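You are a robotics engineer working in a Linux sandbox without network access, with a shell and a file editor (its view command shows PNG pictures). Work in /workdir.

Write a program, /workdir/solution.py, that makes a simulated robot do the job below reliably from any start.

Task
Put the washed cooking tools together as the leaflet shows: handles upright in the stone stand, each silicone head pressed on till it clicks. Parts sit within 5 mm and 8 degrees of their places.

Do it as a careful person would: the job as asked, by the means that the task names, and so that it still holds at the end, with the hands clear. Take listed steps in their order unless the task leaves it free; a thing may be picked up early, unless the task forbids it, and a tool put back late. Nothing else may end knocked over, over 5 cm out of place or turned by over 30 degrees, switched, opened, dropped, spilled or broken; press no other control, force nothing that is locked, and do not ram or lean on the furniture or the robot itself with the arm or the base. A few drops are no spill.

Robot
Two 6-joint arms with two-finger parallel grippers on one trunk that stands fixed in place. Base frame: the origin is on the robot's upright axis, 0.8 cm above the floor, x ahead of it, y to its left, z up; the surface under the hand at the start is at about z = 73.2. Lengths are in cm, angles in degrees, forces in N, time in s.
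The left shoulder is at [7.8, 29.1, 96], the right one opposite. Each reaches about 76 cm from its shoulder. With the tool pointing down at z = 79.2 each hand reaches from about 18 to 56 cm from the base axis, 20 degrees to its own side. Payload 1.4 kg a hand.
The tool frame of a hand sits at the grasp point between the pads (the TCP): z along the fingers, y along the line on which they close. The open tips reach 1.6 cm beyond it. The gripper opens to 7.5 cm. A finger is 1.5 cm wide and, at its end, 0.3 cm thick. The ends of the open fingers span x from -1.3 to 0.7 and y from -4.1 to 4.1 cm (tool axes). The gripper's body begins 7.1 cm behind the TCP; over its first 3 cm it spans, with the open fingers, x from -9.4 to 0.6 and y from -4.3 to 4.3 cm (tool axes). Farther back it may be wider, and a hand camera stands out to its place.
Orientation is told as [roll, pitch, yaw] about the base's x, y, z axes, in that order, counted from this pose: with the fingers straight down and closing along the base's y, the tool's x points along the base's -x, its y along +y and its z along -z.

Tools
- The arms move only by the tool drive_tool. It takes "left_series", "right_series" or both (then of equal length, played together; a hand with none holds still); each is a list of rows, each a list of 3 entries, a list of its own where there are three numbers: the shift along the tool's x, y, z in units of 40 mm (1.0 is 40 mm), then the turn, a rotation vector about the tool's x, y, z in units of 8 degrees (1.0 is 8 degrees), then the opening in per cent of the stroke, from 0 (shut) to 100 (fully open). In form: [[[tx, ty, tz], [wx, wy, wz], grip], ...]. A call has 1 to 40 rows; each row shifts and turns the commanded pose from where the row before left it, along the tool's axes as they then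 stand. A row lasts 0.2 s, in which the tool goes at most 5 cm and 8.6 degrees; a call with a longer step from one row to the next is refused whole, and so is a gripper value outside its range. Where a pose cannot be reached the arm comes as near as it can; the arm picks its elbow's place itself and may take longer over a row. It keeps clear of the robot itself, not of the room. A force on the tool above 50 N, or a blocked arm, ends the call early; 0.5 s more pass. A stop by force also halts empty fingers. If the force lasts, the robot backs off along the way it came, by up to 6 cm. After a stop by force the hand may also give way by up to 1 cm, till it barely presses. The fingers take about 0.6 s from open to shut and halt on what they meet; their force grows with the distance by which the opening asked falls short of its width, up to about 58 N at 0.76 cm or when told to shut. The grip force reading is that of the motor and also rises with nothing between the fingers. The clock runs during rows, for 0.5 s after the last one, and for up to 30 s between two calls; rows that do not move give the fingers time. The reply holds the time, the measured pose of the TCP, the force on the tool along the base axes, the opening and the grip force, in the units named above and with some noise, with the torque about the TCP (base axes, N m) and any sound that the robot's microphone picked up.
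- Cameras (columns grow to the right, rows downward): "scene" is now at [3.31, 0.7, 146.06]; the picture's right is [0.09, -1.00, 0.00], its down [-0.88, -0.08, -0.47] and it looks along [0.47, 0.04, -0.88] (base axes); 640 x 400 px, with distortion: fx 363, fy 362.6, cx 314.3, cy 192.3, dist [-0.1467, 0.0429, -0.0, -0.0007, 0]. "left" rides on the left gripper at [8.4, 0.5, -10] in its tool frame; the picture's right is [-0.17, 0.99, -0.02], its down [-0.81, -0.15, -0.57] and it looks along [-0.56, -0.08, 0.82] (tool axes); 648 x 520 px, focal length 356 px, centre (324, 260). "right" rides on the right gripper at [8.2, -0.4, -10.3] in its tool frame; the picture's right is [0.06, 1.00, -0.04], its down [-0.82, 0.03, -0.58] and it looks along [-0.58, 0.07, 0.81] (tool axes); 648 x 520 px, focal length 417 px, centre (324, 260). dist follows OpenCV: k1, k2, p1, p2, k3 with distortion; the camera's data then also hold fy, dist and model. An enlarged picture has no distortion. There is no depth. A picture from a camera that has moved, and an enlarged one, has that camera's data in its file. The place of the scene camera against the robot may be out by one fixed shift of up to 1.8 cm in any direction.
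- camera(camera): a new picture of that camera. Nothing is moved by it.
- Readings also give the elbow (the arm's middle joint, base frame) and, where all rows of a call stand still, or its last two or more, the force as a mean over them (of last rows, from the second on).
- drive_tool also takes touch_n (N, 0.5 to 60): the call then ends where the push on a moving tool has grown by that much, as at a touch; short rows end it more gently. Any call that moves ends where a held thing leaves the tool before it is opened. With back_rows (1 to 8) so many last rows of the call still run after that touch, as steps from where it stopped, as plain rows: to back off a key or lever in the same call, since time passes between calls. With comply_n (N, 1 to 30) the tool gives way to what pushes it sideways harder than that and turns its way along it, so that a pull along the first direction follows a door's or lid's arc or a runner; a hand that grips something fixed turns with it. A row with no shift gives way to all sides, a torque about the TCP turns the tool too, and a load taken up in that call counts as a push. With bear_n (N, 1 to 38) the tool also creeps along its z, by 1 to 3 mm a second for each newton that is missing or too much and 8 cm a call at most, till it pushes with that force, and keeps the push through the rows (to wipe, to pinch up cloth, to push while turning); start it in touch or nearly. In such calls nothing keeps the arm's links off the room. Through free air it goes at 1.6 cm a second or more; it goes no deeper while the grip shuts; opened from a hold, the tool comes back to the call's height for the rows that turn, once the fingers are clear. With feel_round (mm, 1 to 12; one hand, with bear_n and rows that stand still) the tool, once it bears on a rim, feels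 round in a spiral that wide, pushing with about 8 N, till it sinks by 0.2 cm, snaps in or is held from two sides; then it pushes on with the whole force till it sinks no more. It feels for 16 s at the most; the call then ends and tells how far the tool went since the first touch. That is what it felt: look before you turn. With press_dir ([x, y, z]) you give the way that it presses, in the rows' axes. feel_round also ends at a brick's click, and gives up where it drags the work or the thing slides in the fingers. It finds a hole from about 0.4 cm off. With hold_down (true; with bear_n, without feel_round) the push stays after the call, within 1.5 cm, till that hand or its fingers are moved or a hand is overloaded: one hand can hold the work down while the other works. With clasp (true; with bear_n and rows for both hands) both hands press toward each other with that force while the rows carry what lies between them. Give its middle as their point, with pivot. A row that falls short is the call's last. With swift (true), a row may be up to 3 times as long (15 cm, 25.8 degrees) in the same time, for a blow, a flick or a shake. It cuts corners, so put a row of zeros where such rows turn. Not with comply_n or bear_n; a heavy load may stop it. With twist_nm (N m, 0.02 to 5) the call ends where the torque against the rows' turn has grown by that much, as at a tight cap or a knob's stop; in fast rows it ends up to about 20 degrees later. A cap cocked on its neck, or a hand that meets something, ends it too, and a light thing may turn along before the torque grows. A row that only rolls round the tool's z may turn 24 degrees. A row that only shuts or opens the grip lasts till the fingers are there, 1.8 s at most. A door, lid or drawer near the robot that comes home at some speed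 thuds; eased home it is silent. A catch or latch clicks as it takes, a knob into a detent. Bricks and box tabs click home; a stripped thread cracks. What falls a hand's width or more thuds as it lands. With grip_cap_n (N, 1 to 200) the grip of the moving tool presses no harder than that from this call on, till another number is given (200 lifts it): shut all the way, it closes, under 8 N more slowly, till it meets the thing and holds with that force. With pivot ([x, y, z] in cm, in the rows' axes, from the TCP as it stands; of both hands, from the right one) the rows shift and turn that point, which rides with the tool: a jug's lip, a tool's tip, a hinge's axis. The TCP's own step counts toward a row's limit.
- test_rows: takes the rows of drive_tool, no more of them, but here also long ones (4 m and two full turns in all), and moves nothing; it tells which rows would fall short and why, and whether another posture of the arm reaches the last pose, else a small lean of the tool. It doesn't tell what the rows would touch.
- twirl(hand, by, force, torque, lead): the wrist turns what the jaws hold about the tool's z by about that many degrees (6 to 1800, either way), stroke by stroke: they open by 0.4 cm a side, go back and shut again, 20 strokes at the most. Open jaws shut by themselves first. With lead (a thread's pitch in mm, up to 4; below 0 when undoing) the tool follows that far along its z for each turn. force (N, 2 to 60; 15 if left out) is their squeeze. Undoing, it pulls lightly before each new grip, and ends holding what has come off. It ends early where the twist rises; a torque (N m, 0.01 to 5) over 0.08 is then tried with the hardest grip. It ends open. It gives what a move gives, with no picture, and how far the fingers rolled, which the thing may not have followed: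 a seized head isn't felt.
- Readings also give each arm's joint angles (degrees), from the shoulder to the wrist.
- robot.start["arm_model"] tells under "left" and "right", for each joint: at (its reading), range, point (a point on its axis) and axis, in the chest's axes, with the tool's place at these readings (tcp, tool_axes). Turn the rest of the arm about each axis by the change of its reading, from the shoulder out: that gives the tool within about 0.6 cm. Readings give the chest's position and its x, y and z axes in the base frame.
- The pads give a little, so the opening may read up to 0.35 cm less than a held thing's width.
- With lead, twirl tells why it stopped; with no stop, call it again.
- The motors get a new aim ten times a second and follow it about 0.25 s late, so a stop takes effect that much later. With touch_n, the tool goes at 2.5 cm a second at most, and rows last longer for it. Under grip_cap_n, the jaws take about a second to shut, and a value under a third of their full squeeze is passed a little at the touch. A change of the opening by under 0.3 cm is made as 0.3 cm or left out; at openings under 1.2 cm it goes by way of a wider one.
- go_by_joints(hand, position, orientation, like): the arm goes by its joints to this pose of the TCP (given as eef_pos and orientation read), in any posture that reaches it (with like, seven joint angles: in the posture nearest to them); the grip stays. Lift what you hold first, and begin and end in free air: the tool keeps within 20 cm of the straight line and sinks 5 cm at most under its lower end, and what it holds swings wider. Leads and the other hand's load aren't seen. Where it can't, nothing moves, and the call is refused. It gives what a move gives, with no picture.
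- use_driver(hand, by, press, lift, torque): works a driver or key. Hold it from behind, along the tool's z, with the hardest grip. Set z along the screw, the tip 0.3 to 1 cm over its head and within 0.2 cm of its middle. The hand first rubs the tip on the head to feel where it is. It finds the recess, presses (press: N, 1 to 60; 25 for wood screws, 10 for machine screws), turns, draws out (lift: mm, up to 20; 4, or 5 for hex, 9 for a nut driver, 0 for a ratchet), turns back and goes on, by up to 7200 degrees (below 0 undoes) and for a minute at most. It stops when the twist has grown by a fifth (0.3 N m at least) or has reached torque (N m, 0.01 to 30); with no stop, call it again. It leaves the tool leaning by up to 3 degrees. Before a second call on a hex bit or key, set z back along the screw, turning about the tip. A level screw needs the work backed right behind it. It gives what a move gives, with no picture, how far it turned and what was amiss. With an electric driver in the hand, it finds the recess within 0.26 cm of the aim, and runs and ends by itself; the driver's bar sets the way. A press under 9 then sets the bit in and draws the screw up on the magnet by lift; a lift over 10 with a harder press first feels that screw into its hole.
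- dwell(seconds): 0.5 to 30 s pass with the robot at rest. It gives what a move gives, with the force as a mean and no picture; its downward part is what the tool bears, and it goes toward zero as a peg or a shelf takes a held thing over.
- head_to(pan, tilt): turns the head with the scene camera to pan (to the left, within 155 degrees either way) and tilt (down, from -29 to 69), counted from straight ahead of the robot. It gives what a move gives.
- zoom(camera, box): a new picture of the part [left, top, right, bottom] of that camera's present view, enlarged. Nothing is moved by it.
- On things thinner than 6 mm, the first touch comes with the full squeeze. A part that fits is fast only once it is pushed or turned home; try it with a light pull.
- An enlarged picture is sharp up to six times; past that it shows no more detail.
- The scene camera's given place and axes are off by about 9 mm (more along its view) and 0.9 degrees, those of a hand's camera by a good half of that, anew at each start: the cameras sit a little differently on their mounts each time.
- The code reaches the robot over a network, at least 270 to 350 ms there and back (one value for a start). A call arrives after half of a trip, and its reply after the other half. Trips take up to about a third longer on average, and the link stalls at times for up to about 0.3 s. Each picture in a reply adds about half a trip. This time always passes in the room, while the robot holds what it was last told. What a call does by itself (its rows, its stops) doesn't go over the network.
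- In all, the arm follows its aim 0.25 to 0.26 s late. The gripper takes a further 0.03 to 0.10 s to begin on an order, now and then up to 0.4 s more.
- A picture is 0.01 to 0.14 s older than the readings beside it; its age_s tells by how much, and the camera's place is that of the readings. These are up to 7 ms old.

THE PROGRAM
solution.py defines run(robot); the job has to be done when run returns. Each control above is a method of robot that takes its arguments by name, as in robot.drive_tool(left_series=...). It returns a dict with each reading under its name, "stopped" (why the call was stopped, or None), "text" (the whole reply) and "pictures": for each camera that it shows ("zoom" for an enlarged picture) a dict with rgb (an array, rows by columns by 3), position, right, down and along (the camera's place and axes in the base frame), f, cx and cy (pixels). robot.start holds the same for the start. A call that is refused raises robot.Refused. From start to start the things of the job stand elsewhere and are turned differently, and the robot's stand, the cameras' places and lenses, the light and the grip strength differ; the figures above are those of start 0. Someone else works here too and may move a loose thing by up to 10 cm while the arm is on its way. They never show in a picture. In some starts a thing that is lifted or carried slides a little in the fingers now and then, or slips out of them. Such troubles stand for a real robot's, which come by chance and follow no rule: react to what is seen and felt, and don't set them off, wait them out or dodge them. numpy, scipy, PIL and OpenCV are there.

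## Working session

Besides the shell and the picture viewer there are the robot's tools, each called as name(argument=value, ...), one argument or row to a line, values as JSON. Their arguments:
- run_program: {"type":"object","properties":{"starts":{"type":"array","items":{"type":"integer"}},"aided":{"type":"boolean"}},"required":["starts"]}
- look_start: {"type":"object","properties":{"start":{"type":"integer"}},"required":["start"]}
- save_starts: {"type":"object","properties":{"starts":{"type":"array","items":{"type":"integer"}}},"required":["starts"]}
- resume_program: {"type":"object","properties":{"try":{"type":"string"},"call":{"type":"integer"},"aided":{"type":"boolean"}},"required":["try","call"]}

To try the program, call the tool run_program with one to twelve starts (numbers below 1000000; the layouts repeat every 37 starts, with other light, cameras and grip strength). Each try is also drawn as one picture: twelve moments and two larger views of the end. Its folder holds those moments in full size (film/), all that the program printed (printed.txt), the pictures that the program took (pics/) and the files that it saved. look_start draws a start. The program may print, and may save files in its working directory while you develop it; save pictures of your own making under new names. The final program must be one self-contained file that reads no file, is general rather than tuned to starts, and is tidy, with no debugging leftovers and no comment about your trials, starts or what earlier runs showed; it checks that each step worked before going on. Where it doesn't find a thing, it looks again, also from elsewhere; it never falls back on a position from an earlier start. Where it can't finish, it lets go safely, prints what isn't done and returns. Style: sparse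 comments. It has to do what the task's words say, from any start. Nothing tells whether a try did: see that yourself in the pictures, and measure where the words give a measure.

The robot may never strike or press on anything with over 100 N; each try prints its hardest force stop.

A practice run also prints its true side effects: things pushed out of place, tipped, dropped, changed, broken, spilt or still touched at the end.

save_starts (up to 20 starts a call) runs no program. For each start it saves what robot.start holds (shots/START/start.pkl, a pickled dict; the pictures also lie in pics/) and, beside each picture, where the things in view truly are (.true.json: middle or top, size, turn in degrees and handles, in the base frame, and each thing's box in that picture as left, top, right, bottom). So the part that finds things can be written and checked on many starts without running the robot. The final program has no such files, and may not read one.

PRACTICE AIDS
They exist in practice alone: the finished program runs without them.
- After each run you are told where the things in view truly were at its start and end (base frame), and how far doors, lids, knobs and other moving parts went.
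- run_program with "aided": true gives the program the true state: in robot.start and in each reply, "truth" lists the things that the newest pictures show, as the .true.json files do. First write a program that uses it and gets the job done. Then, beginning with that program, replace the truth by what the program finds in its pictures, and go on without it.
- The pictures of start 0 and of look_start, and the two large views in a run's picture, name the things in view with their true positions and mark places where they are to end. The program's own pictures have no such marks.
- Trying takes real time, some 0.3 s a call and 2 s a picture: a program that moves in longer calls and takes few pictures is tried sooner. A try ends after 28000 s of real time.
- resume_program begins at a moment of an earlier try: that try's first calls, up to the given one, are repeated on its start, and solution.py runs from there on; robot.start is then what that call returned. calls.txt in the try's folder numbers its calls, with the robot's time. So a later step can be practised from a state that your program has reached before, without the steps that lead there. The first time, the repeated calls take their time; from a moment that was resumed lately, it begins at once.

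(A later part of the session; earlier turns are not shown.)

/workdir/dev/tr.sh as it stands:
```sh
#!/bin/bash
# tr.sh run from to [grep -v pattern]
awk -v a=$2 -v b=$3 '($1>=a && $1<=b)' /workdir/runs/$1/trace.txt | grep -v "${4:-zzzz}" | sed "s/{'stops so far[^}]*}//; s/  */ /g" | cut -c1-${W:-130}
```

View /workdir/runs/022_start44/film.png

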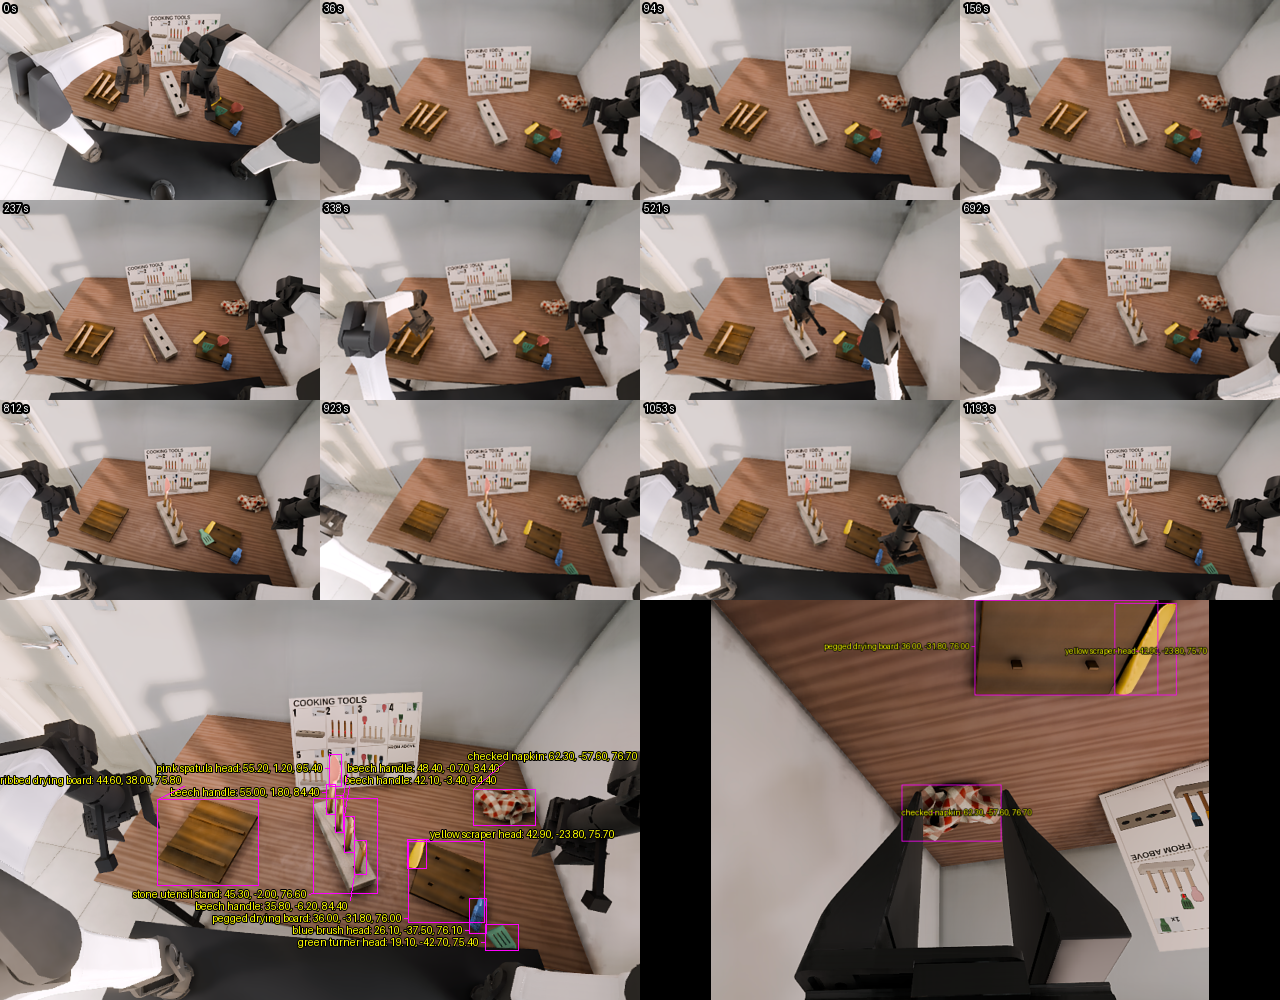

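```bash
cd /workdir; W=190 dev/tr.sh 022_start44 555 572; echo ...; W=190 dev/tr.sh 022_start44 655 676; sed -n '660,664p' runs/022_start44/calls.txt | cut -c1-600
```

```text
 555 857 . r 1 [ 40.5 -19.2 76.7] lag [ 0.05 0.24 0.08 -0.85 0.05 -0.17] F [3.9, 3.9, 4.3] g 6.25 
 556 858 . r 1 [ 40.5 -19.2 76.6] lag [ 0.01 0.36 0.01 -1.08 0.15 -0.26] F [-0.8, -0.4, 6.0] g 6.27 
 557 859 . r 1 [ 40.5 -19.2 76.6] lag [ 0.04 0.28 0.21 -1.6 0.17 -0.3 ] F [-3.1, -0.7, 7.5] g 6.27 
 558 860 . r 1 [ 40.5 -19.2 76.6] lag [-0.01 0.24 0.35 -2.08 0.22 -0.32] F [-2.9, -1.0, 8.1] g 6.27 
 559 862 . r 3 [ 40.4 -19.2 76.7] lag [-0.01 0.15 -0.13 0.08 -0.07 -0.08] F [-3.1, -1.5, 2.7] g 6.25 
 561 864 TROUBLE stopped in row 2 (right hand): the held thing left the tool
 561 864 . r 2 [ 40.5 -19.1 76.7] lag [-0.05 0.02 0.08 0.05 -0.04 0.06] F [-3.3, -1.8, 0.6] g 2.88 
 561 864 WITHDRAW
 562 866 . r 7 [ 40.6 -18.7 82.4] lag [ 0.01 -0.55 0.34 0.17 -0.06 0.31] F [0.6, -0.8, -2.2] g 2.88 
 562 866 CATCH_UP
 566 866 fit stand s65:0.99 s34:1.00 s59:0.99 S1
 566 866 AT stand [45.34 -2.14 77.31] -155.8
 566 866 fit handle 1 s71:0.96 s66:0.95 s65:0.99 S0
 566 866 LEAN handle 1 [0.3 0.3] z 0.05
 566 866 fit handle 2 s69:0.95 s36:0.93 s65:0.93 S1
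 566 866 LEAN handle 2 [0.3 0.4] z 0.05
 566 866 fit handle 3 s33:1.00 s30:1.00 S3
 566 866 LEAN handle 3 [-0. 3.5] z 0.04
 566 866 fit handle 4 s70:0.99 s63:0.96 s60:0.97 S2
 566 866 LEAN handle 4 [0.4 0.2] z 0.07
 566 866 fit pink s45:0.95 s90:0.94 S2
 566 866 LEAN handle 3 [-0.1 3.6] z 0.04
 566 866 fit green s100:0.11 s91:0.12 s93:0.10 S2
 566 866 fit green s101:0.12 s92:0.13 S2
 566 866 fit green s98:0.23 s98:0.22 s93:0.25 S18
 566 866 fit green s103:0.24 s91:0.22 S17
 566 866 fit green s85:0.96 s80:0.97 s85:0.95 S61
 566 866 fit yellow s40:0.33 s34:0.41 s36:0.38 S6
 566 866 fit yellow s38:0.40 s36:0.36 S5
 566 866 fit yellow s36:1.00 s36:1.00 s35:1.00 S42
 566 866 fit blue s58:0.92 S1
 566 866 PICK green
 567 872 . r 13 [ 31.1 -42.2 100. ] lag [-0.09 -0.28 0.17 0.16 -0.42 0.47] F [1.5, -0.5, -1.7] g 2.9 GAP 1.9 1.9@0 6.1 
 568 872 fit stand s72:0.98 S1
 568 872 AT stand [45.34 -2.12 77.29] -155.8
 568 872 fit yellow s32:1.00 S1
 568 872 fit blue s100:0.97 S1
 568 872 fit board s111:0.98 S14
 568 872 AT board [ 35.97 -32.1 74.29] 67.9
 568 872 fit green s97:0.03 S0
 568 872 fit green s102:0.04 S1
 568 872 fit green s93:0.03 S0
 568 872 TROUBLE not where it was: green
 568 872 WITHDRAW
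 568 872 CATCH_UP
 572 872 fit stand s58:0.98 s35:1.00 s53:1.00 S1
 572 872 AT stand [45.35 -2.15 77.29] -155.9
 572 872 fit handle 1 s73:0.97 s66:0.95 s65:0.97 S1
 572 872 LEAN handle 1 [0.3 0.3] z 0.06
 572 872 fit handle 2 s69:0.95 s37:0.94 s63:0.91 S1
 572 872 LEAN handle 2 [0.3 0.3] z 0.05
 572 872 fit handle 3 s33:0.97 s33:0.98 S1
 572 872 LEAN handle 3 [-0.1 3.6] z 0.04
 572 872 fit handle 4 s68:0.97 s61:0.98 s60:0.95 S2
 572 872 LEAN handle 4 [0.4 0.2] z 0.07
 572 872 fit pink s49:0.94 s96:0.91 S2
 572 872 LEAN handle 3 [-0. 3.5] z 0.04
 572 872 fit yellow s38:1.00 s36:0.97 s34:0.97 S2
 572 872 fit blue s101:0.98 S1
 572 872 FIND_PARTS ['green']
...
 655 1060 fit blue s86:1.00 S1
 655 1060 fit board s123:0.97 S13
 655 1060 AT board [ 36.12 -32.13 74.29] 67.6
 655 1060 fit green s73:0.75 S8
 655 1060 fit green s75:0.74 S2
 655 1060 fit green s72:0.75 S0
 656 1065 . r 2 [ 30.9 -42. 100. ] lag [-0.11 0.1 -0.12 -0.15 -0.25 0.18] F [0.7, -0.7, 1.5] g 4.09 
 656 1065 TAKE right green w0.4/90u
 657 1070 . r 21 [ 16.7 -46.2 82.9] lag [-0.16 0.09 0.11 -0.05 0.24 0.41] F [-0.3, 1.7, 0.6] g 4.09 GAP 6.1 2.3@20 2.3 
 659 1070 fit green r168:1.00 s111:0.65 S15
 660 1072 . r 2 [ 16.4 -46.8 83. ] lag [-0.21 0.04 -0.19 0.61 0.25 -0.13] F [-0.7, 2.4, 0.2] g 4.09 
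 662 1074 TROUBLE go_by_joints was refused: it found no way there; nothing moved
 662 1074 TROUBLE the right arm falls short
 662 1074 . r 6 [ 16. -46.2 80.8] lag [0. 0. 0. 0. 0. 0.] F [0.3, 1.3, 1.6] g 4.09 {'right hand out of reach, approached as far as the arm can': "row 4 (row 4: the arm would meet the robot's
 662 1074 WITHDRAW
 662 1074 CATCH_UP
 666 1074 fit stand s66:0.98 s35:0.97 s59:0.98 S1
 666 1074 AT stand [45.35 -2.07 77.28] -155.8
 666 1074 fit handle 1 s72:0.97 s67:0.98 s66:0.97 S1
 666 1074 LEAN handle 1 [0.3 0.3] z 0.06
 666 1074 fit handle 2 s68:0.99 s25:0.97 s65:0.93 S1
 666 1074 LEAN handle 2 [0.4 0.4] z 0.06
 666 1074 fit handle 3 s36:0.97 s31:1.00 S0
 666 1074 LEAN handle 3 [-0.1 3.7] z 0.04
 666 1074 fit handle 4 s70:0.94 s63:0.92 s61:0.91 S3
 666 1074 LEAN handle 4 [0.4 0. ] z 0.06
 666 1074 fit pink s53:0.90 s94:0.92 S1
 666 1074 LEAN handle 3 [-0. 3.6] z 0.04
 666 1074 fit green S0
 666 1074 fit yellow s82:0.99 s76:0.99 s75:0.99 S6
 666 1074 fit blue s81:1.00 S0
 666 1074 PICK green
 667 1081 . r 21 [ 31. -42.1 99.8] lag [-0.01 -0.07 -0.33 0.43 -0.3 -0.29] F [-1.7, 0.5, -3.4] g 4.09 GAP 2.2 2.2@0 6.1 
 668 1081 fit blue s82:1.00 S0
 668 1081 fit board s123:0.97 S5
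 668 1081 AT board [ 36.14 -32.12 74.28] 67.5
 668 1081 fit green s70:0.78 S0
 668 1081 fit green s71:0.77 S0
 669 1087 . r 2 [ 31. -42.1 99.9] lag [-0.05 -0.07 -0.24 0.34 -0.28 -0.23] F [-2.0, -0.2, -1.7] g 4.09 
 669 1087 TAKE right green w0.5/90u
 670 1092 . r 21 [ 16.4 -46.3 82.9] lag [0.15 0.06 0.09 0.03 0.27 0.72] F [-0.7, 2.2, 1.0] g 4.09 GAP 6.1 2.2@20 2.2 
 672 1092 fit green r161:0.99 s111:0.66 S9
 674 1094 TROUBLE go_by_joints was refused: it found no way there; nothing moved
 674 1094 TROUBLE the right arm falls short
 674 1094 . r 6 [ 16.1 -46.1 81.3] lag [0. 0. 0. 0. 0. 0.] F [-0.7, 0.6, 1.8] g 4.09 {'right hand out of reach, approached as far as the arm can': "row 4 (row 4: the arm would meet the robot
 674 1094 WITHDRAW
 675 1097 . r 7 [ 17.1 -47.8 86.7] lag [ 0.43 -0.27 -0.24 0.66 -0.3 0.57] F [-0.8, -0.1, -1.9] g 4.09 
 675 1097 CATCH_UP
660 1072.5 s drive_tool
661 1074.0 s drive_tool
662 1074.6 s zoom
663 1075.0 s zoom
664 1075.5 s zoom
```

```bash
cd /workdir && cat dev/harness.py dev/rp.py dev/b3.py; cat runs/022_start19/printed.txt
```

```text
"""Logging / replay wrapper."""
import pickle,time,os,sys,cv2,numpy as np,traceback
def load(path):
    out=[]
    with open(path,'rb') as f:
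        while True:
            try: out.append(pickle.load(f))
            except Exception: return out
def unpack(r):
    if 'pictures' not in r: return r
    r=dict(r);r['pictures']={c:dict(p,rgb=cv2.imdecode(p['rgb'],1)) for c,p in r['pictures'].items()};return r
def pack(r):
    if 'pictures' not in r: return r
    r=dict(r);r['pictures']={c:dict(p,rgb=cv2.imencode('.png',np.ascontiguousarray(p['rgb']))[1]) for c,p in r['pictures'].items()};return r
class End(BaseException): pass
class Refused(Exception): pass
class Logged:
    def __init__(s,robot=None,replay=None,upto=None,out='log.pkl'):
        s.robot=robot;s.old=load(replay) if replay else [];s.n=0;s.warned=False
        if upto is not None: s.old=s.old[:upto+1]
        s.Refused=robot.Refused if robot else Refused
        s.f=open(out,'wb') if robot else None
        s.start=unpack(s.old[0][2]) if s.old else robot.start
        s.truth={};s.last=s.start;s.save('start',{},s.start);s.t0=time.time();s.pics=0
    def save(s,name,k,r):
        if s.f: pickle.dump((name,k,pack(r)),s.f);s.f.flush()
        if 'time_s' in r: s.time=r['time_s']
        if r.get('truth'): s.truth=r['truth']
    def __getattr__(s,name):
        def call(**k):
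            s.n+=1;s.pics+=name in('camera','zoom')
            if s.n<len(s.old):
                n,k0,r=s.old[s.n]
                if n!=name or list(k)!=list(k0) or k.get('camera')!=k0.get('camera'): raise End(f'diverged at {s.n}: {name} {list(k)} vs {n} {list(k0)}')
                r=unpack(r)
            elif s.robot is None: raise End('end of log')
            else: r=getattr(s.robot,name)(**k)
            s.save(name,k,r);s.last=r
            return r
        return call
"""replay up to a call (with the run's own code unless CUR=1) and pickle the job state"""
import sys,pickle,os
own='/workdir/old/v'+sys.argv[1][:3]
if not os.environ.get('CUR'):
    sys.path[:0]=[own];import job
sys.path[:0]=['/workdir/src','/workdir/dev']
import wrap
def state(d,upto):
    os.makedirs('/workdir/view/rp_'+d,exist_ok=True)
    return wrap.go(None,'/workdir/view/rp_'+d,f'/workdir/runs/{d}/log.pkl',upto,False)
if __name__=='__main__':
    J=state(sys.argv[1],int(sys.argv[2]));pickle.dump((J.world,J.hole,J.rig.aim,J.grasp),open(f'/workdir/view/st_{sys.argv[1]}_{sys.argv[2]}.pkl','wb'))
"""b3.py state name: why no route"""
import sys;sys.path[:0]=['/workdir/src','/workdir/dev']
from mock2 import *
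w,hole,aim,grasp=pickle.load(open('view/st_%s.pkl'%sys.argv[1],'rb'));n=sys.argv[2]
print('table %.2f k %.3f'%(w.table,w.scale))
for m in w.holder: print(m,w.holder[m],w.place(m)[:3,3],w.place(m)[:3,2] if m in PARTS else w.place(m)[:2,0],w.place(m)[2,:2])
for h in SIDE: print(h,w.value[h,'offset'],w.value[h,'base'])
S=seat(w,n,hole[n])
for ease in (0,1):
    r=Router(w,n,S,ease)
    print('ease',ease,[(s,len(r.picks(s))) for s in SKEWS if r.picks(s)])
    print(' picks',[h[0]+desc(w,n,g) for c,h,g in next(filter(None,map(r.picks,SKEWS)),[])][:30])
    print(' ends',sorted({h[0]+desc(w,n,g) for g in r.grasps for h in SIDE if np.isfinite(r.ending(h,g))}))
print(chain(w,n,S))
drop handle 1 [45. 27. 87.]
Setback: dropped
drop handle 1 [49. 24. 88.]
Setback: dropped
drop green [40. -6. 95.]
Setback: dropped
Setback: not where it was: stand
lean green
drop blue [53.  3. 97.]
Setback: dropped
drop blue [45. -7. 92.]
Setback: dropped
Setback: no way to take blue to its seat
Setback: no way to take blue to its seat
Setback: no way to take blue to its seat
Setback: no way to take blue to its seat
Setback: no way to take blue to its seat
Setback: no way to take blue to its seat
Setback: no way to take blue to its seat
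Setback: no way to take blue to its seat
Not fitted: blue
calls 951 pics 415 robot 1669.9 real 2372 cpu 581
```

View /workdir/runs/022_start19/film.png

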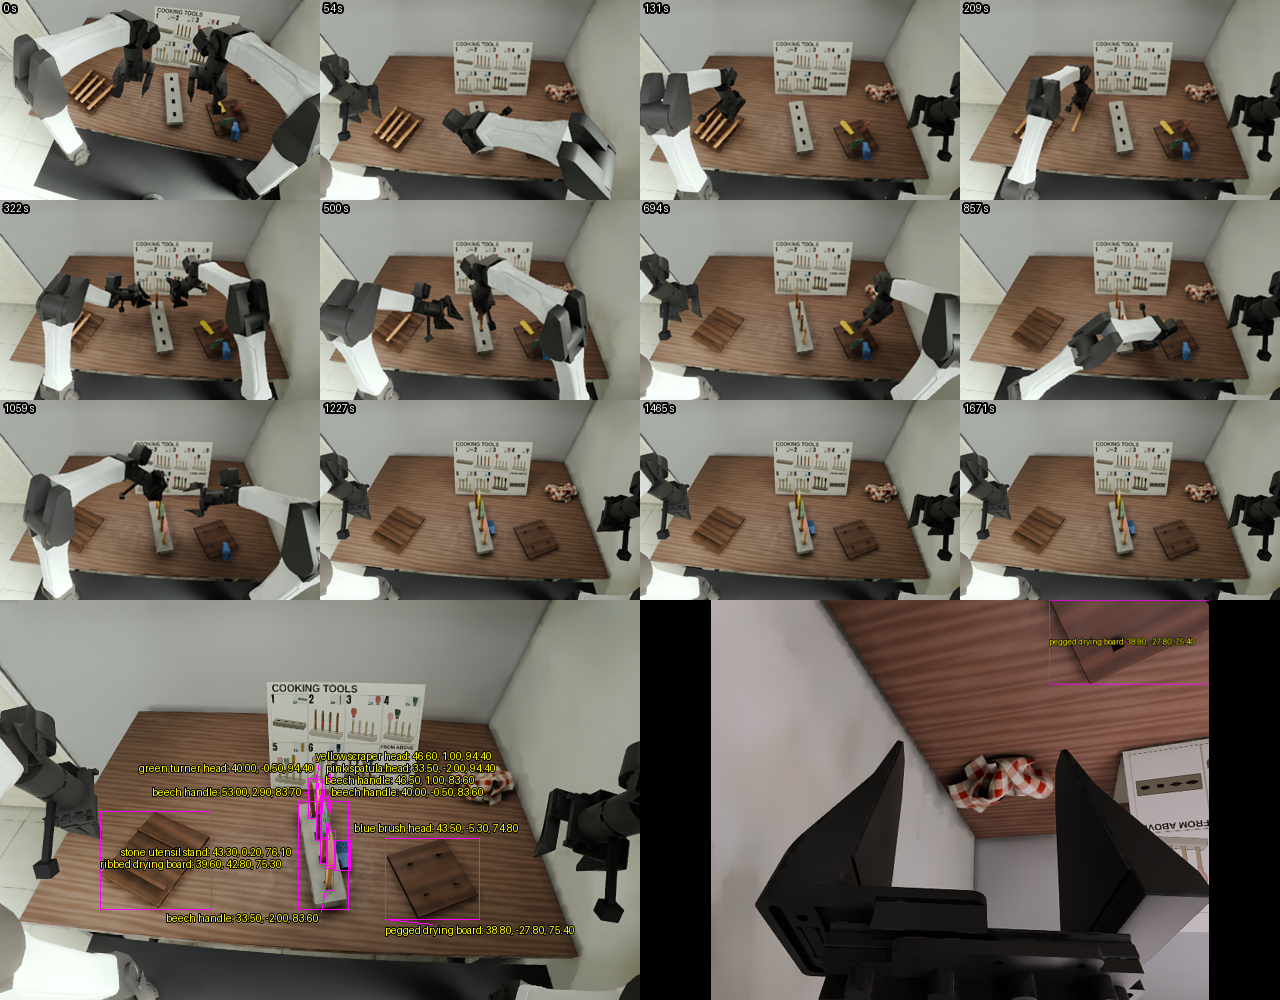

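```bash
cd /workdir && export OMP_NUM_THREADS=1; W=420 dev/tr.sh 022_start44 662 662 | grep " \. r"; grep -n "no way" runs/022_start19/trace.txt | head -2; sed -n 1,162p src/shapes.py
```

```text
 662 1074 . r 6 [ 16. -46.2 80.8] lag [0. 0. 0. 0. 0. 0.] F [0.3, 1.3, 1.6] g 4.09 {'right hand out of reach, approached as far as the arm can': "row 4 (row 4: the arm would meet the robot's body; short by 0.5 cm and 0.0 degrees)"} 
1143: 831  1253 TROUBLE no way to take blue to its seat
1172: 848  1309 TROUBLE no way to take blue to its seat
from kin import *

# ---- Shapes of the things and of the gripper, at nominal size ----

# Cross-sections: height, width, thickness, squareness.
NECK = [[0, 2.61, 1.61, 2.8], [1.93, 2.69, 1.6, 2.9]]
PROFILES = {
    "handle": [[0, 1.35, .79, 4], [.25, 1.9, 1.19, 4], [16, 1.92, 1.21, 4], [16.01, 1.39, .53, 8],
               [18.52, 1.38, .52, 8], [18.78, 1, .23, 8]],
    "pink": NECK + [[2.55, 3, 1.54, 3.1], [3.4, 4.29, 1.36, 2.85], [4.37, 5.41, 1.03, 2.75], [5.62, 5.76, .78, 2.8],
                    [7, 5.82, .58, 2.8], [8.39, 5.44, .44, 2.6], [9.11, 4.7, .37, 2.4], [9.57, 3.35, .25, 2.2],
                    [9.74, 2.02, .18, 2.4]],
    "green": NECK + [[2.61, 2.89, 1.59, 2.9], [3.42, 3.89, 1.39, 2.6], [4.23, 4.95, .86, 2.8], [5.01, 5.28, .69, 2.9],
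                     [7.01, 5.62, .42, 4.5], [9.59, 5.82, .32, 3.2], [9.75, 5.3, .12, 4.8]],
    "yellow": NECK + [[2.79, 2.92, 1.5, 3.1], [3.93, 3.26, 1.17, 3], [5.96, 3.34, .77, 2.9], [8.58, 3.32, .49, 2.9],
                      [9.29, 2.84, .31, 3], [9.69, 1.49, .14, 2.9]],
    "blue": NECK + [[2.32, 2.8, 1.55, 3], [3.08, 3.98, 1.49, 2.8], [3.71, 4.16, 1.45, 2.8], [4.44, 4.18, 1.35, 3],
                    [4.59, 3.85, 1.16, 6.6], [8.42, 3.78, 1.08, 6.8], [8.62, 3.72, .89, 6.4]]}
HEADS = ("pink", "green", "yellow", "blue")
HANDLES = tuple(f"handle {n}" for n in range(1, 5))
PARTS = HANDLES + HEADS
TENON, HOLE_DEPTH, PITCH, STAND_HEIGHT, BOARD_HEIGHT = 2.78, 3.4, 7.2, 4.2, 1.2
SQUARE = np.array([[-1, -1, 0], [1, -1, 0], [1, 1, 0], [-1, 1, 0]], float)
CUBE = np.array(list(itertools.product((-1.0, 1.0), repeat=3)))
# A finger's sections: z, front x, back x, inner y, outer y at the front and at the back.
FINGER = np.array([[1.33, .59, -.28, 0, .16, .16], [1.24, .69, -.47, -.03, .21, .2], [0, .78, -1.65, 0, .38, .43],
                   [-1.5, .76, -2.72, .01, .66, .69], [-3, .78, -3.86, .06, 1.27, 1.29],
                   [-4.5, .78, -5.41, .19, 1.91, 1.49]])


def beads(first, last, radius, count):
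    return np.column_stack([np.linspace(first, last, count), np.full(count, radius)])


def carry(T, spheres):
    centres = apply(T, spheres[:, :3])
    return np.concatenate([centres, np.broadcast_to(spheres[:, 3:], centres.shape[:-1] + (1,))], -1)


FINGER_SPHERES = np.vstack([beads((back, r, z), (0.78 - r, r, z), r, count) for z, r, back, count in [
    (1.36, .2, -.2, 3), (1, .2, -.4, 3), (.55, .24, -.9, 4), (-.2, .28, -1.5, 4), (-1, .35, -2, 4), (-2, .5, -2.6, 4),
    (-3.1, .7, -3.3, 4), (-4.5, .95, -4.7, 4), (-6.2, 1.3, -8.1, 5)]])
BODY_SPHERES = np.vstack([beads((x, -3, -8.7), (x, 3, -8.7), 1.9, 4) for x in (-0.9, -4.4, -7.9)]
                         + [beads((-4.4, 0, -11.5), (-4.4, 0, -17), 3.3, 3)])


def gripper_spheres(opening, lens):
    """Fingers, body, and last the five of the camera on its stalk."""
    finger = FINGER_SPHERES + [0, opening / 2, 0, 0]
    stalk = beads((1.5, 0, -12), lens + [-1, 0, -2], 1.1, 4)
    return np.vstack([finger, finger * [1, -1, 1, 1], BODY_SPHERES, stalk, np.r_[lens + [0.6, 0, -0.9], 1.9]])


class Shape:
    """Convex pieces for the silhouette, and boxes (middle, half size) for keeping clear."""

    def __init__(self, colour, vertices, pieces=None, boxes=(), scaled=True):
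        self.colour, self.vertices, self.scaled = colour, np.array(vertices, float), scaled
        self.pieces = pieces or [np.arange(len(vertices))]
        self.boxes = np.array(boxes, float).reshape(-1, 2, 3)
        self.grain = max(0.22, norm(self.vertices).max() / 50)

    def contour(self, view, T):
        """Points of the shape that lie on its outline in a view, and the outline's normals there."""
        seen = apply(T, self.vertices)
        pixels = view.project(seen)
        mask = np.zeros(view.size[::-1], np.uint8)
        hulls = [piece[cv2.convexHull(np.float32(pixels[piece]), returnPoints=False).ravel()]
                 for piece in self.pieces if seen[piece, 2].min() > 2.0]
        if not hulls:
            return np.zeros((0, 3)), np.zeros((0, 2))
        for hull in hulls:
            cv2.fillConvexPoly(mask, np.int32(np.clip(pixels[hull], -2e4, 2e4) * 16), 1, shift=4)
        a, b = np.concatenate(hulls), np.concatenate([np.append(hull[1:], hull[0]) for hull in hulls])
        length = norm(pixels[b] - pixels[a]) + 1e-9
        run = np.cumsum(length)
        at = np.arange(0.0, run[-1], max(1.5, run[-1] / 2500))
        e = np.searchsorted(run, at)
        a, b, w = a[e], b[e], ((run[e] - at) / length[e])[:, None]
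        normals = (pixels[b] - pixels[a])[:, ::-1] * [1, -1] / length[e, None]
        points = self.vertices[a] * w + self.vertices[b] * (1 - w)
        probe = view.project(apply(T, points)) + 1.8 * normals
        keep = np.flatnonzero(view.shows(probe))
        keep = keep[mask[tuple(np.round(probe[keep]).astype(int).T[::-1])] == 0]
        return points[keep], normals[keep]


def ring(z, width, thickness, squareness):
    circle = np.round([np.cos(np.arange(24) * np.pi / 12), np.sin(np.arange(24) * np.pi / 12)], 9).T
    return np.insert(np.sign(circle) * abs(circle) ** (2 / squareness) * [width / 2, thickness / 2], 2, z, axis=1)


class Part(Shape):
    """A handle or head: z runs from the butt or socket to the tip, x across the width, from its middle."""

    def __init__(self, colour):
        self.profile = np.array(PROFILES[colour], float)
        self.length = self.profile[-1, 0]
        self.profile[:, 0] -= self.length / 2
        rings = [ring(*section) for section in self.profile]
        heights = np.arange(-self.length / 2, self.length / 2, 0.3)
        self.skin = np.vstack([ring(z, *section) for z, section in zip(heights, self.section(heights).T)])
        cuts = np.array([0, 16.02, self.length] if colour == "handle" else [0, 2.4, 3.4, 5, self.length])
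        boxes = []
        for low, high in zip(cuts - self.length / 2, cuts[1:] - self.length / 2):
            width, thickness = self.section(np.linspace(low, high, 12)).max(1)[:2]
            boxes.append([[0, 0, (low + high) / 2], [width / 2, thickness / 2, (high - low) / 2]])
        pieces = [np.arange(24 * i, 24 * i + 48) for i in range(len(rings) - 1)]
        super().__init__(colour, np.vstack(rings), pieces, boxes)
        heights = np.linspace(0.7 - self.length / 2, self.length / 2 - 0.4, int(self.length / 1.25))
        self.spheres = np.vstack([beads((t / 2 - w / 2, 0, z), (w / 2 - t / 2, 0, z), max(t / 2, 0.35), 2 + int(w / 3))
                                  for z, (w, t, _) in zip(heights, self.section(heights).T)])

    def section(self, z):
        return np.array([np.interp(z, self.profile[:, 0], column) for column in self.profile.T[1:]])


class Stand(Shape):
    """The stone stand, from the middle of its top; the dark of its holes counts as outline."""

    def __init__(self):
        half = np.array([15, 4, STAND_HEIGHT / 2])
        rounding = 0.3 * unit((CUBE[1:] + 1) / 2)
        corners = [corner * (half - 0.3 + rounding) - half * UP for corner in CUBE]
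        super().__init__("grey", np.vstack(corners), boxes=[[-half * UP, half]])
        self.holes = np.outer(np.arange(4) - 1.5, AHEAD) * PITCH

    def contour(self, view, T):
        found = [[rows[::len(rows) // 200 + 1] for rows in super().contour(view, T)]]
        for hole in self.holes:
            rims = [hole + SQUARE * [1.157, 0.806, 0], hole + SQUARE * [0.977, 0.626, 0] - 0.29 * UP]
            drawn = [np.float32(view.project(apply(T, rim))) for rim in rims]
            for rim, own, other in zip(rims, drawn, drawn[::-1]):
                points = np.vstack([rim * w + np.roll(rim, 1, 0) * (1 - w) for w in np.linspace(0.25, 0.75, 9)])
                normals = unit((own - np.roll(own, 1, 0))[:, ::-1] * [1, -1])
                normals = np.tile(normals * np.sign(dot(normals, own.mean(0) - own))[:, None], (9, 1))
                pixels = view.project(apply(T, points))
                keep = view.shows(pixels) & [cv2.pointPolygonTest(other, tuple(p), False) >= 0 for p in pixels]
                found.append((points[keep], normals[keep]))
        return tuple(np.vstack(column) for column in zip(*found))


class Fingers(Shape):
    def __init__(self, opening):
        rings = [[(front, side * (opening / 2 + inner), z), (back, side * (opening / 2 + inner), z),
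                  (back, side * (opening / 2 + rear), z), (front, side * (opening / 2 + fore), z)]
                 for side in (-1, 1) for z, front, back, inner, fore, rear in FINGER]
        pieces = [np.arange(4 * i, 4 * i + 8) for i in range(len(rings) - 1) if i != len(FINGER) - 1]
        super().__init__(None, np.vstack(rings), pieces, scaled=False)

    def contour(self, view, T):
        points, normals = super().contour(view, T)
        return points[points[:, 2] > -4.3], normals[points[:, 2] > -4.3]


SHEET = np.array([[-21, 6.8, 13.2], [21, 6.8, 13.2], [21, -6.8, -13.2], [-21, -6.8, -13.2]])
SHAPES = {name: Part(name.split()[0]) for name in HEADS + HANDLES}
SHAPES["stand"] = Stand()
SHAPES["leaflet"] = Shape("grey", SHEET, scaled=False, boxes=[
    [[0, 2.9 + 1.36 * n, 5.3 * (n - 2)], [21.3, 9.7 - 1.36 * n, 2.65]] for n in range(5)])
SHAPES["board"] = Shape(None, (CUBE - UP) * [9, 9, BOARD_HEIGHT / 2], boxes=[
    [-UP * BOARD_HEIGHT / 2, [9, 9, BOARD_HEIGHT / 2]]] + [[4.5 * at + 0.8 * UP, [0.6, 0.6, 0.8]] for at in SQUARE])
```

```bash
cd /workdir && cat runs/022_start43/printed.txt; grep -n "TROUBLE\|INJECT" runs/022_start43/trace.txt | cut -c1-120; cat runs/022_start15/printed.txt
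```

```text
drop handle 4 [49.  7. 90.]
Setback: dropped
drop handle 4 [61.  4. 90.]
Setback: dropped
Setback: the left arm does not reach
Setback: the left arm does not reach
Setback: the left arm does not reach
Setback: the left arm does not reach
Setback: the fingers met something short of handle 4
drop green [ 41. -10.  87.]
Setback: dropped
drop green [ 42.   9. 100.]
Setback: dropped
Setback: green has slid in the fingers
Setback: green has slid in the fingers
drop green [40. 19. 96.]
Setback: dropped
Setback: no good hold on green yet
lean yellow
All four tools are put together.
calls 1193 pics 466 robot 1815.9 real 2430 cpu 224
120:  94   186 INJECT drop handle 4 [49.22  7.18 89.53]
124:  97   190 TROUBLE dropped
479: 367   598 INJECT drop handle 4 [60.68  4.05 89.89]
483: 370   602 TROUBLE dropped
524: 393   643 TROUBLE the left arm does not reach
557: 403   658 TROUBLE the left arm does not reach
594: 417   680 TROUBLE the left arm does not reach
630: 432   703 TROUBLE the left arm does not reach
678: 468   784 TROUBLE the fingers met something short of handle 4
938: 639  1033 INJECT drop green [40.51 -9.98 87.2 ]
942: 642  1037 TROUBLE dropped
1002: 680  1095 INJECT drop green [42.32  9.35 99.65]
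1006: 683  1099 TROUBLE dropped
1083: 728  1170 TROUBLE green has slid in the fingers
1134: 750  1209 TROUBLE green has slid in the fingers
1161: 761  1232 INJECT drop green [39.73 19.47 96.36]
1165: 764  1237 TROUBLE dropped
1317: 901  1425 TROUBLE no good hold on green yet
1542:1057  1634 INJECT lean yellow
Setback: stopped in row 7 (left hand): the held thing left the tool
drop handle 1 [51. 13. 91.]
Setback: dropped
drop handle 3 [51.  9. 90.]
Setback: dropped
Setback: stopped in row 7 (left hand): the held thing left the tool
Setback: not where it was: handle 4
Setback: the left arm does not reach
lean pink
drop blue [ 42. -25.  87.]
Setback: dropped
All four tools are put together.
calls 1079 pics 425 robot 1834.6 real 2216 cpu 199
```

```bash
cd /workdir && export OMP_NUM_THREADS=1; time python dev/rp.py 022_start19 831 2>&1 | tail -3; time python dev/b3.py 022_start19_831 blue 2>&1 | cut -c1-400; cat dev/mock2.py | head -40; cat dev/mc.py
```

```text
Setback: dropped
Setback: no way to take blue to its seat
calls 832 pics 332 robot 1252.7 real 159 cpu 160
table 72.59 k 0.935
stand None [43.26  0.88 76.51] [-0.97 -0.23] [ 0. -0.]
leaflet None [71.94 -4.06 86.2 ] [ 0.05 -1.  ] [ 0.   -0.03]
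handle 2 stand [33.45 -1.34 82.16] [0.01 0.   1.  ] [0.01 0.  ]
handle 3 stand [40.02  0.14 82.21] [0.01 0.01 1.  ] [0.01 0.  ]
handle 4 stand [46.6   1.63 82.15] [0.01 0.01 1.  ] [0.01 0.01]
pink handle 2 [33.54 -1.32 92.97] [ 0.01 -0.01  1.  ] [ 0.01 -0.01]
yellow handle 4 [46.66  1.7  92.96] [0.01 0.01 1.  ] [0.01 0.01]
board None [ 39.07 -27.3   73.53] [0.93 0.37] [-0.01 -0.  ]
handle 1 stand [53.    3.59 82.07] [-0.    0.06  1.  ] [0.01 0.06]
green handle 3 [40.11  0.18 92.94] [ 0.01 -0.    1.  ] [ 0.01 -0.  ]
blue None [43.37 -4.97 73.28] [ 0.98  0.21 -0.05] [0.01 1.  ]
left [-0.13 -0.75  0.34  3.47  0.97 -0.71] [ 1.68  0.35 -1.52]
right [ 0.26 -0.25  0.06 -0.91  0.34 -1.24] [-0.14  0.55 -1.41]
ease 0 []
 picks []
 ends ['lw0.8/90d', 'lw3.9/45d', 'lw3.9/60d', 'lw3.9/75d', 'lw3.9/90d', 'lw6.4/45d', 'lw6.4/60d', 'lw6.4/75d', 'lw6.4/90d', 'lw7.4/45d', 'lw7.4/60d', 'lw7.4/75d', 'lw7.4/90d']
ease 1 []
 picks []
 ends ['lw0.8/90d', 'lw3.9/45d', 'lw3.9/60d', 'lw3.9/75d', 'lw3.9/90d', 'lw6.4/45d', 'lw6.4/60d', 'lw6.4/75d', 'lw6.4/90d', 'lw7.4/45d', 'lw7.4/60d', 'lw7.4/75d', 'lw7.4/90d']
(50, 'blu FAIL(0,[np.int64(26), np.int64(0)])')
import sys;sys.path[:0]=['/workdir/src','/workdir/dev']
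from mock1 import *
import route
def chain(w,name,S):
    for ease in (0,1):
        r=Router(w,name,S,ease);f=r.first_grasp()
        if f: break
    if not f: return 50,'%s FAIL(%d,%s)'%(name[:3],len(r.picks((0,0))),[sum(np.isfinite([r.ending(h,g) for g in r.grasps])) for h in SIDE])
    c,h,g=f;c0=c+3*ease;txt='%s%s %.1f %s:%s'%(name[:1],'!'*ease,c,h[0].upper(),desc(w,name,g))
    while True:
        c,nx=r.onward(h,g,1)
        if not np.isfinite(c): c,nx=r.onward(h,g,2)
        if nx is None: break
        h=OTHER[h];g=nx[1];txt+='>'+desc(w,name,g)
    return c0,txt
if __name__=='__main__':
  if sys.argv[1]=='noedge':
    route.HOLDS['pink']=route.HOLDS['green']=HEAD_HOLDS;sys.argv.pop(1)
  for s in sys.argv[1:]:
    w0=mock(s);T=w0.place('stand')
    print(s,'stand',T[:2,3].round(),'yaw %.0f'%np.degrees(np.arctan2(T[1,0],T[0,0])),'k %.2f'%w0.scale,' '.join('%s%s'%(n[0],w0.place(n)[:2,3].round()) for n in HEADS if n in w0.holder))
    for i,n in enumerate(HANDLES): w0.put(n,seat(w0,n,i),.1,.1)
    for order in ([0,1,2,3],[3,2,1,0]):
        w=copy.deepcopy(w0);o=[];tot=0
        for name,i in zip(HEADS,order):
            if name in w.holder:
                c,t=chain(w,name,seat(w,name,i));o.append(t);tot+=c
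            w.put(name,seat(w,name,i),.1,.1)
        print('   %5.1f'%tot,' | '.join(o),flush=True)
"""Monte Carlo: routes for dropped parts. mc.py seed0 seed1"""
import sys;sys.path[:0]=['/workdir/src','/workdir/dev']
from mock2 import *
def case(seed):
    g=np.random.default_rng(seed);s=g.integers(20);w=mock(s)
    H=apply(w.place('stand'),SHAPES['stand'].holes);order=[0,1,2,3][::1 if H[0,0]>H[3,0] else -1]
    k=g.integers(8);name=PARTS[k];row=order[::g.choice([1,-1])] if abs(H[0,0]-H[3,0])<12 else order[::-1]
    holes=order+row
    for n,i in zip(PARTS[:k],holes): w.put(n,seat(w,n,i),.1,.1)
    w.forget(name);S=SHAPES[name]
    while True:
        R=turn(UP,g.uniform(0,360))@turn(AHEAD,90 if k<4 else 93)
        T=pose(R,[g.uniform(26,62),g.uniform(-10,45) if k<4 else g.uniform(-42,25),w.table-(S.vertices@R[2]).min()*w.scale])
        if box_gaps(carry(T,S.spheres*w.scale),w.boxes(w.lying())).min()>0.3: break
    T[2,3]+=g.normal()*0.15
    w.put(name,T,.1,.1);return s,w,name,seat(w,name,holes[k])
if __name__=='__main__':
  for seed in (range(int(sys.argv[1]),int(sys.argv[2])) if sys.argv[1]!='l' else map(int,sys.argv[2:])):
    s,w,name,S=case(seed);t=time.time();T=w.place(name)
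    near=box_gaps(carry(T,SHAPES[name].spheres*w.scale),w.boxes(n for n in w.lying() if n!=name)).min()
    c,txt=chain(w,name,S)
    print(seed,'L%d'%s,T[:2,3].round(),'dir %.0f'%np.degrees(np.arctan2(T[1,2],T[0,2])),'dz %.2f'%((apply(T,SHAPES[name].vertices*w.scale)[:,2].min()-w.table)),'near %.1f'%near,'%.0fs'%(time.time()-t),txt,flush=True)
real	2m39.663s
user	2m39.351s
sys	0m0.456s

real	1m44.418s
user	1m44.360s
sys	0m0.040s
```

```bash
cd /workdir && grep -H "left the tool" runs/*/trace.txt | grep " \. " | sed 's/  */ /g; s/lag \[[^]]*\]//; s/{.*}//' | cut -c1-150; grep -H "left the tool" runs/019*/printed.txt
```

```text
runs/016_start4/trace.txt: 140 255 . l 7 [43.4 50.5 84.4]  F [2.3, 1.0, 0.4] g 0.0  stopped in row 7 (left hand): the held thing left the tool; the co
runs/016_start4/trace.txt: 497 750 . l 2 [ 44.2 -15.4 84.2]  F [0.8, -0.4, 0.4] g 0.0  stopped in row 2 (left hand): the held thing left the tool; the
runs/017_start3/trace.txt: 589 946 . r 2 [ 57.8 -23.6 76.4]  F [-1.1, 0.6, 1.0] g 4.18  stopped in row 2 (right hand): the held thing left the tool; t
runs/017_start4/trace.txt: 438 675 . l 2 [ 44.2 -15.5 83.7]  F [-0.6, 0.8, 0.3] g 0.0  stopped in row 2 (left hand): the held thing left the tool; the
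runs/017_start4/trace.txt: 458 707 . l 2 [ 45.2 -17.7 83.5]  F [0.4, -0.2, 0.6] g 0.0  stopped in row 1 (left hand): the held thing left the tool; the
runs/018_start10/trace.txt: 790 1175 . r 26 [ 43.6 -16. 103.8]  F [-1.0, -0.3, 0.1] g 0.0 GAP 5.6 3.3@22 3.7  stopped in row 21 (right hand): the held
runs/019_start38/printed.txt:Setback: stopped in row 13 (left hand): the held thing left the tool
runs/019_start39/printed.txt:Setback: stopped in row 9 (left hand): the held thing left the tool
runs/019_start39/printed.txt:Setback: stopped in row 7 (left hand): the held thing left the tool
```

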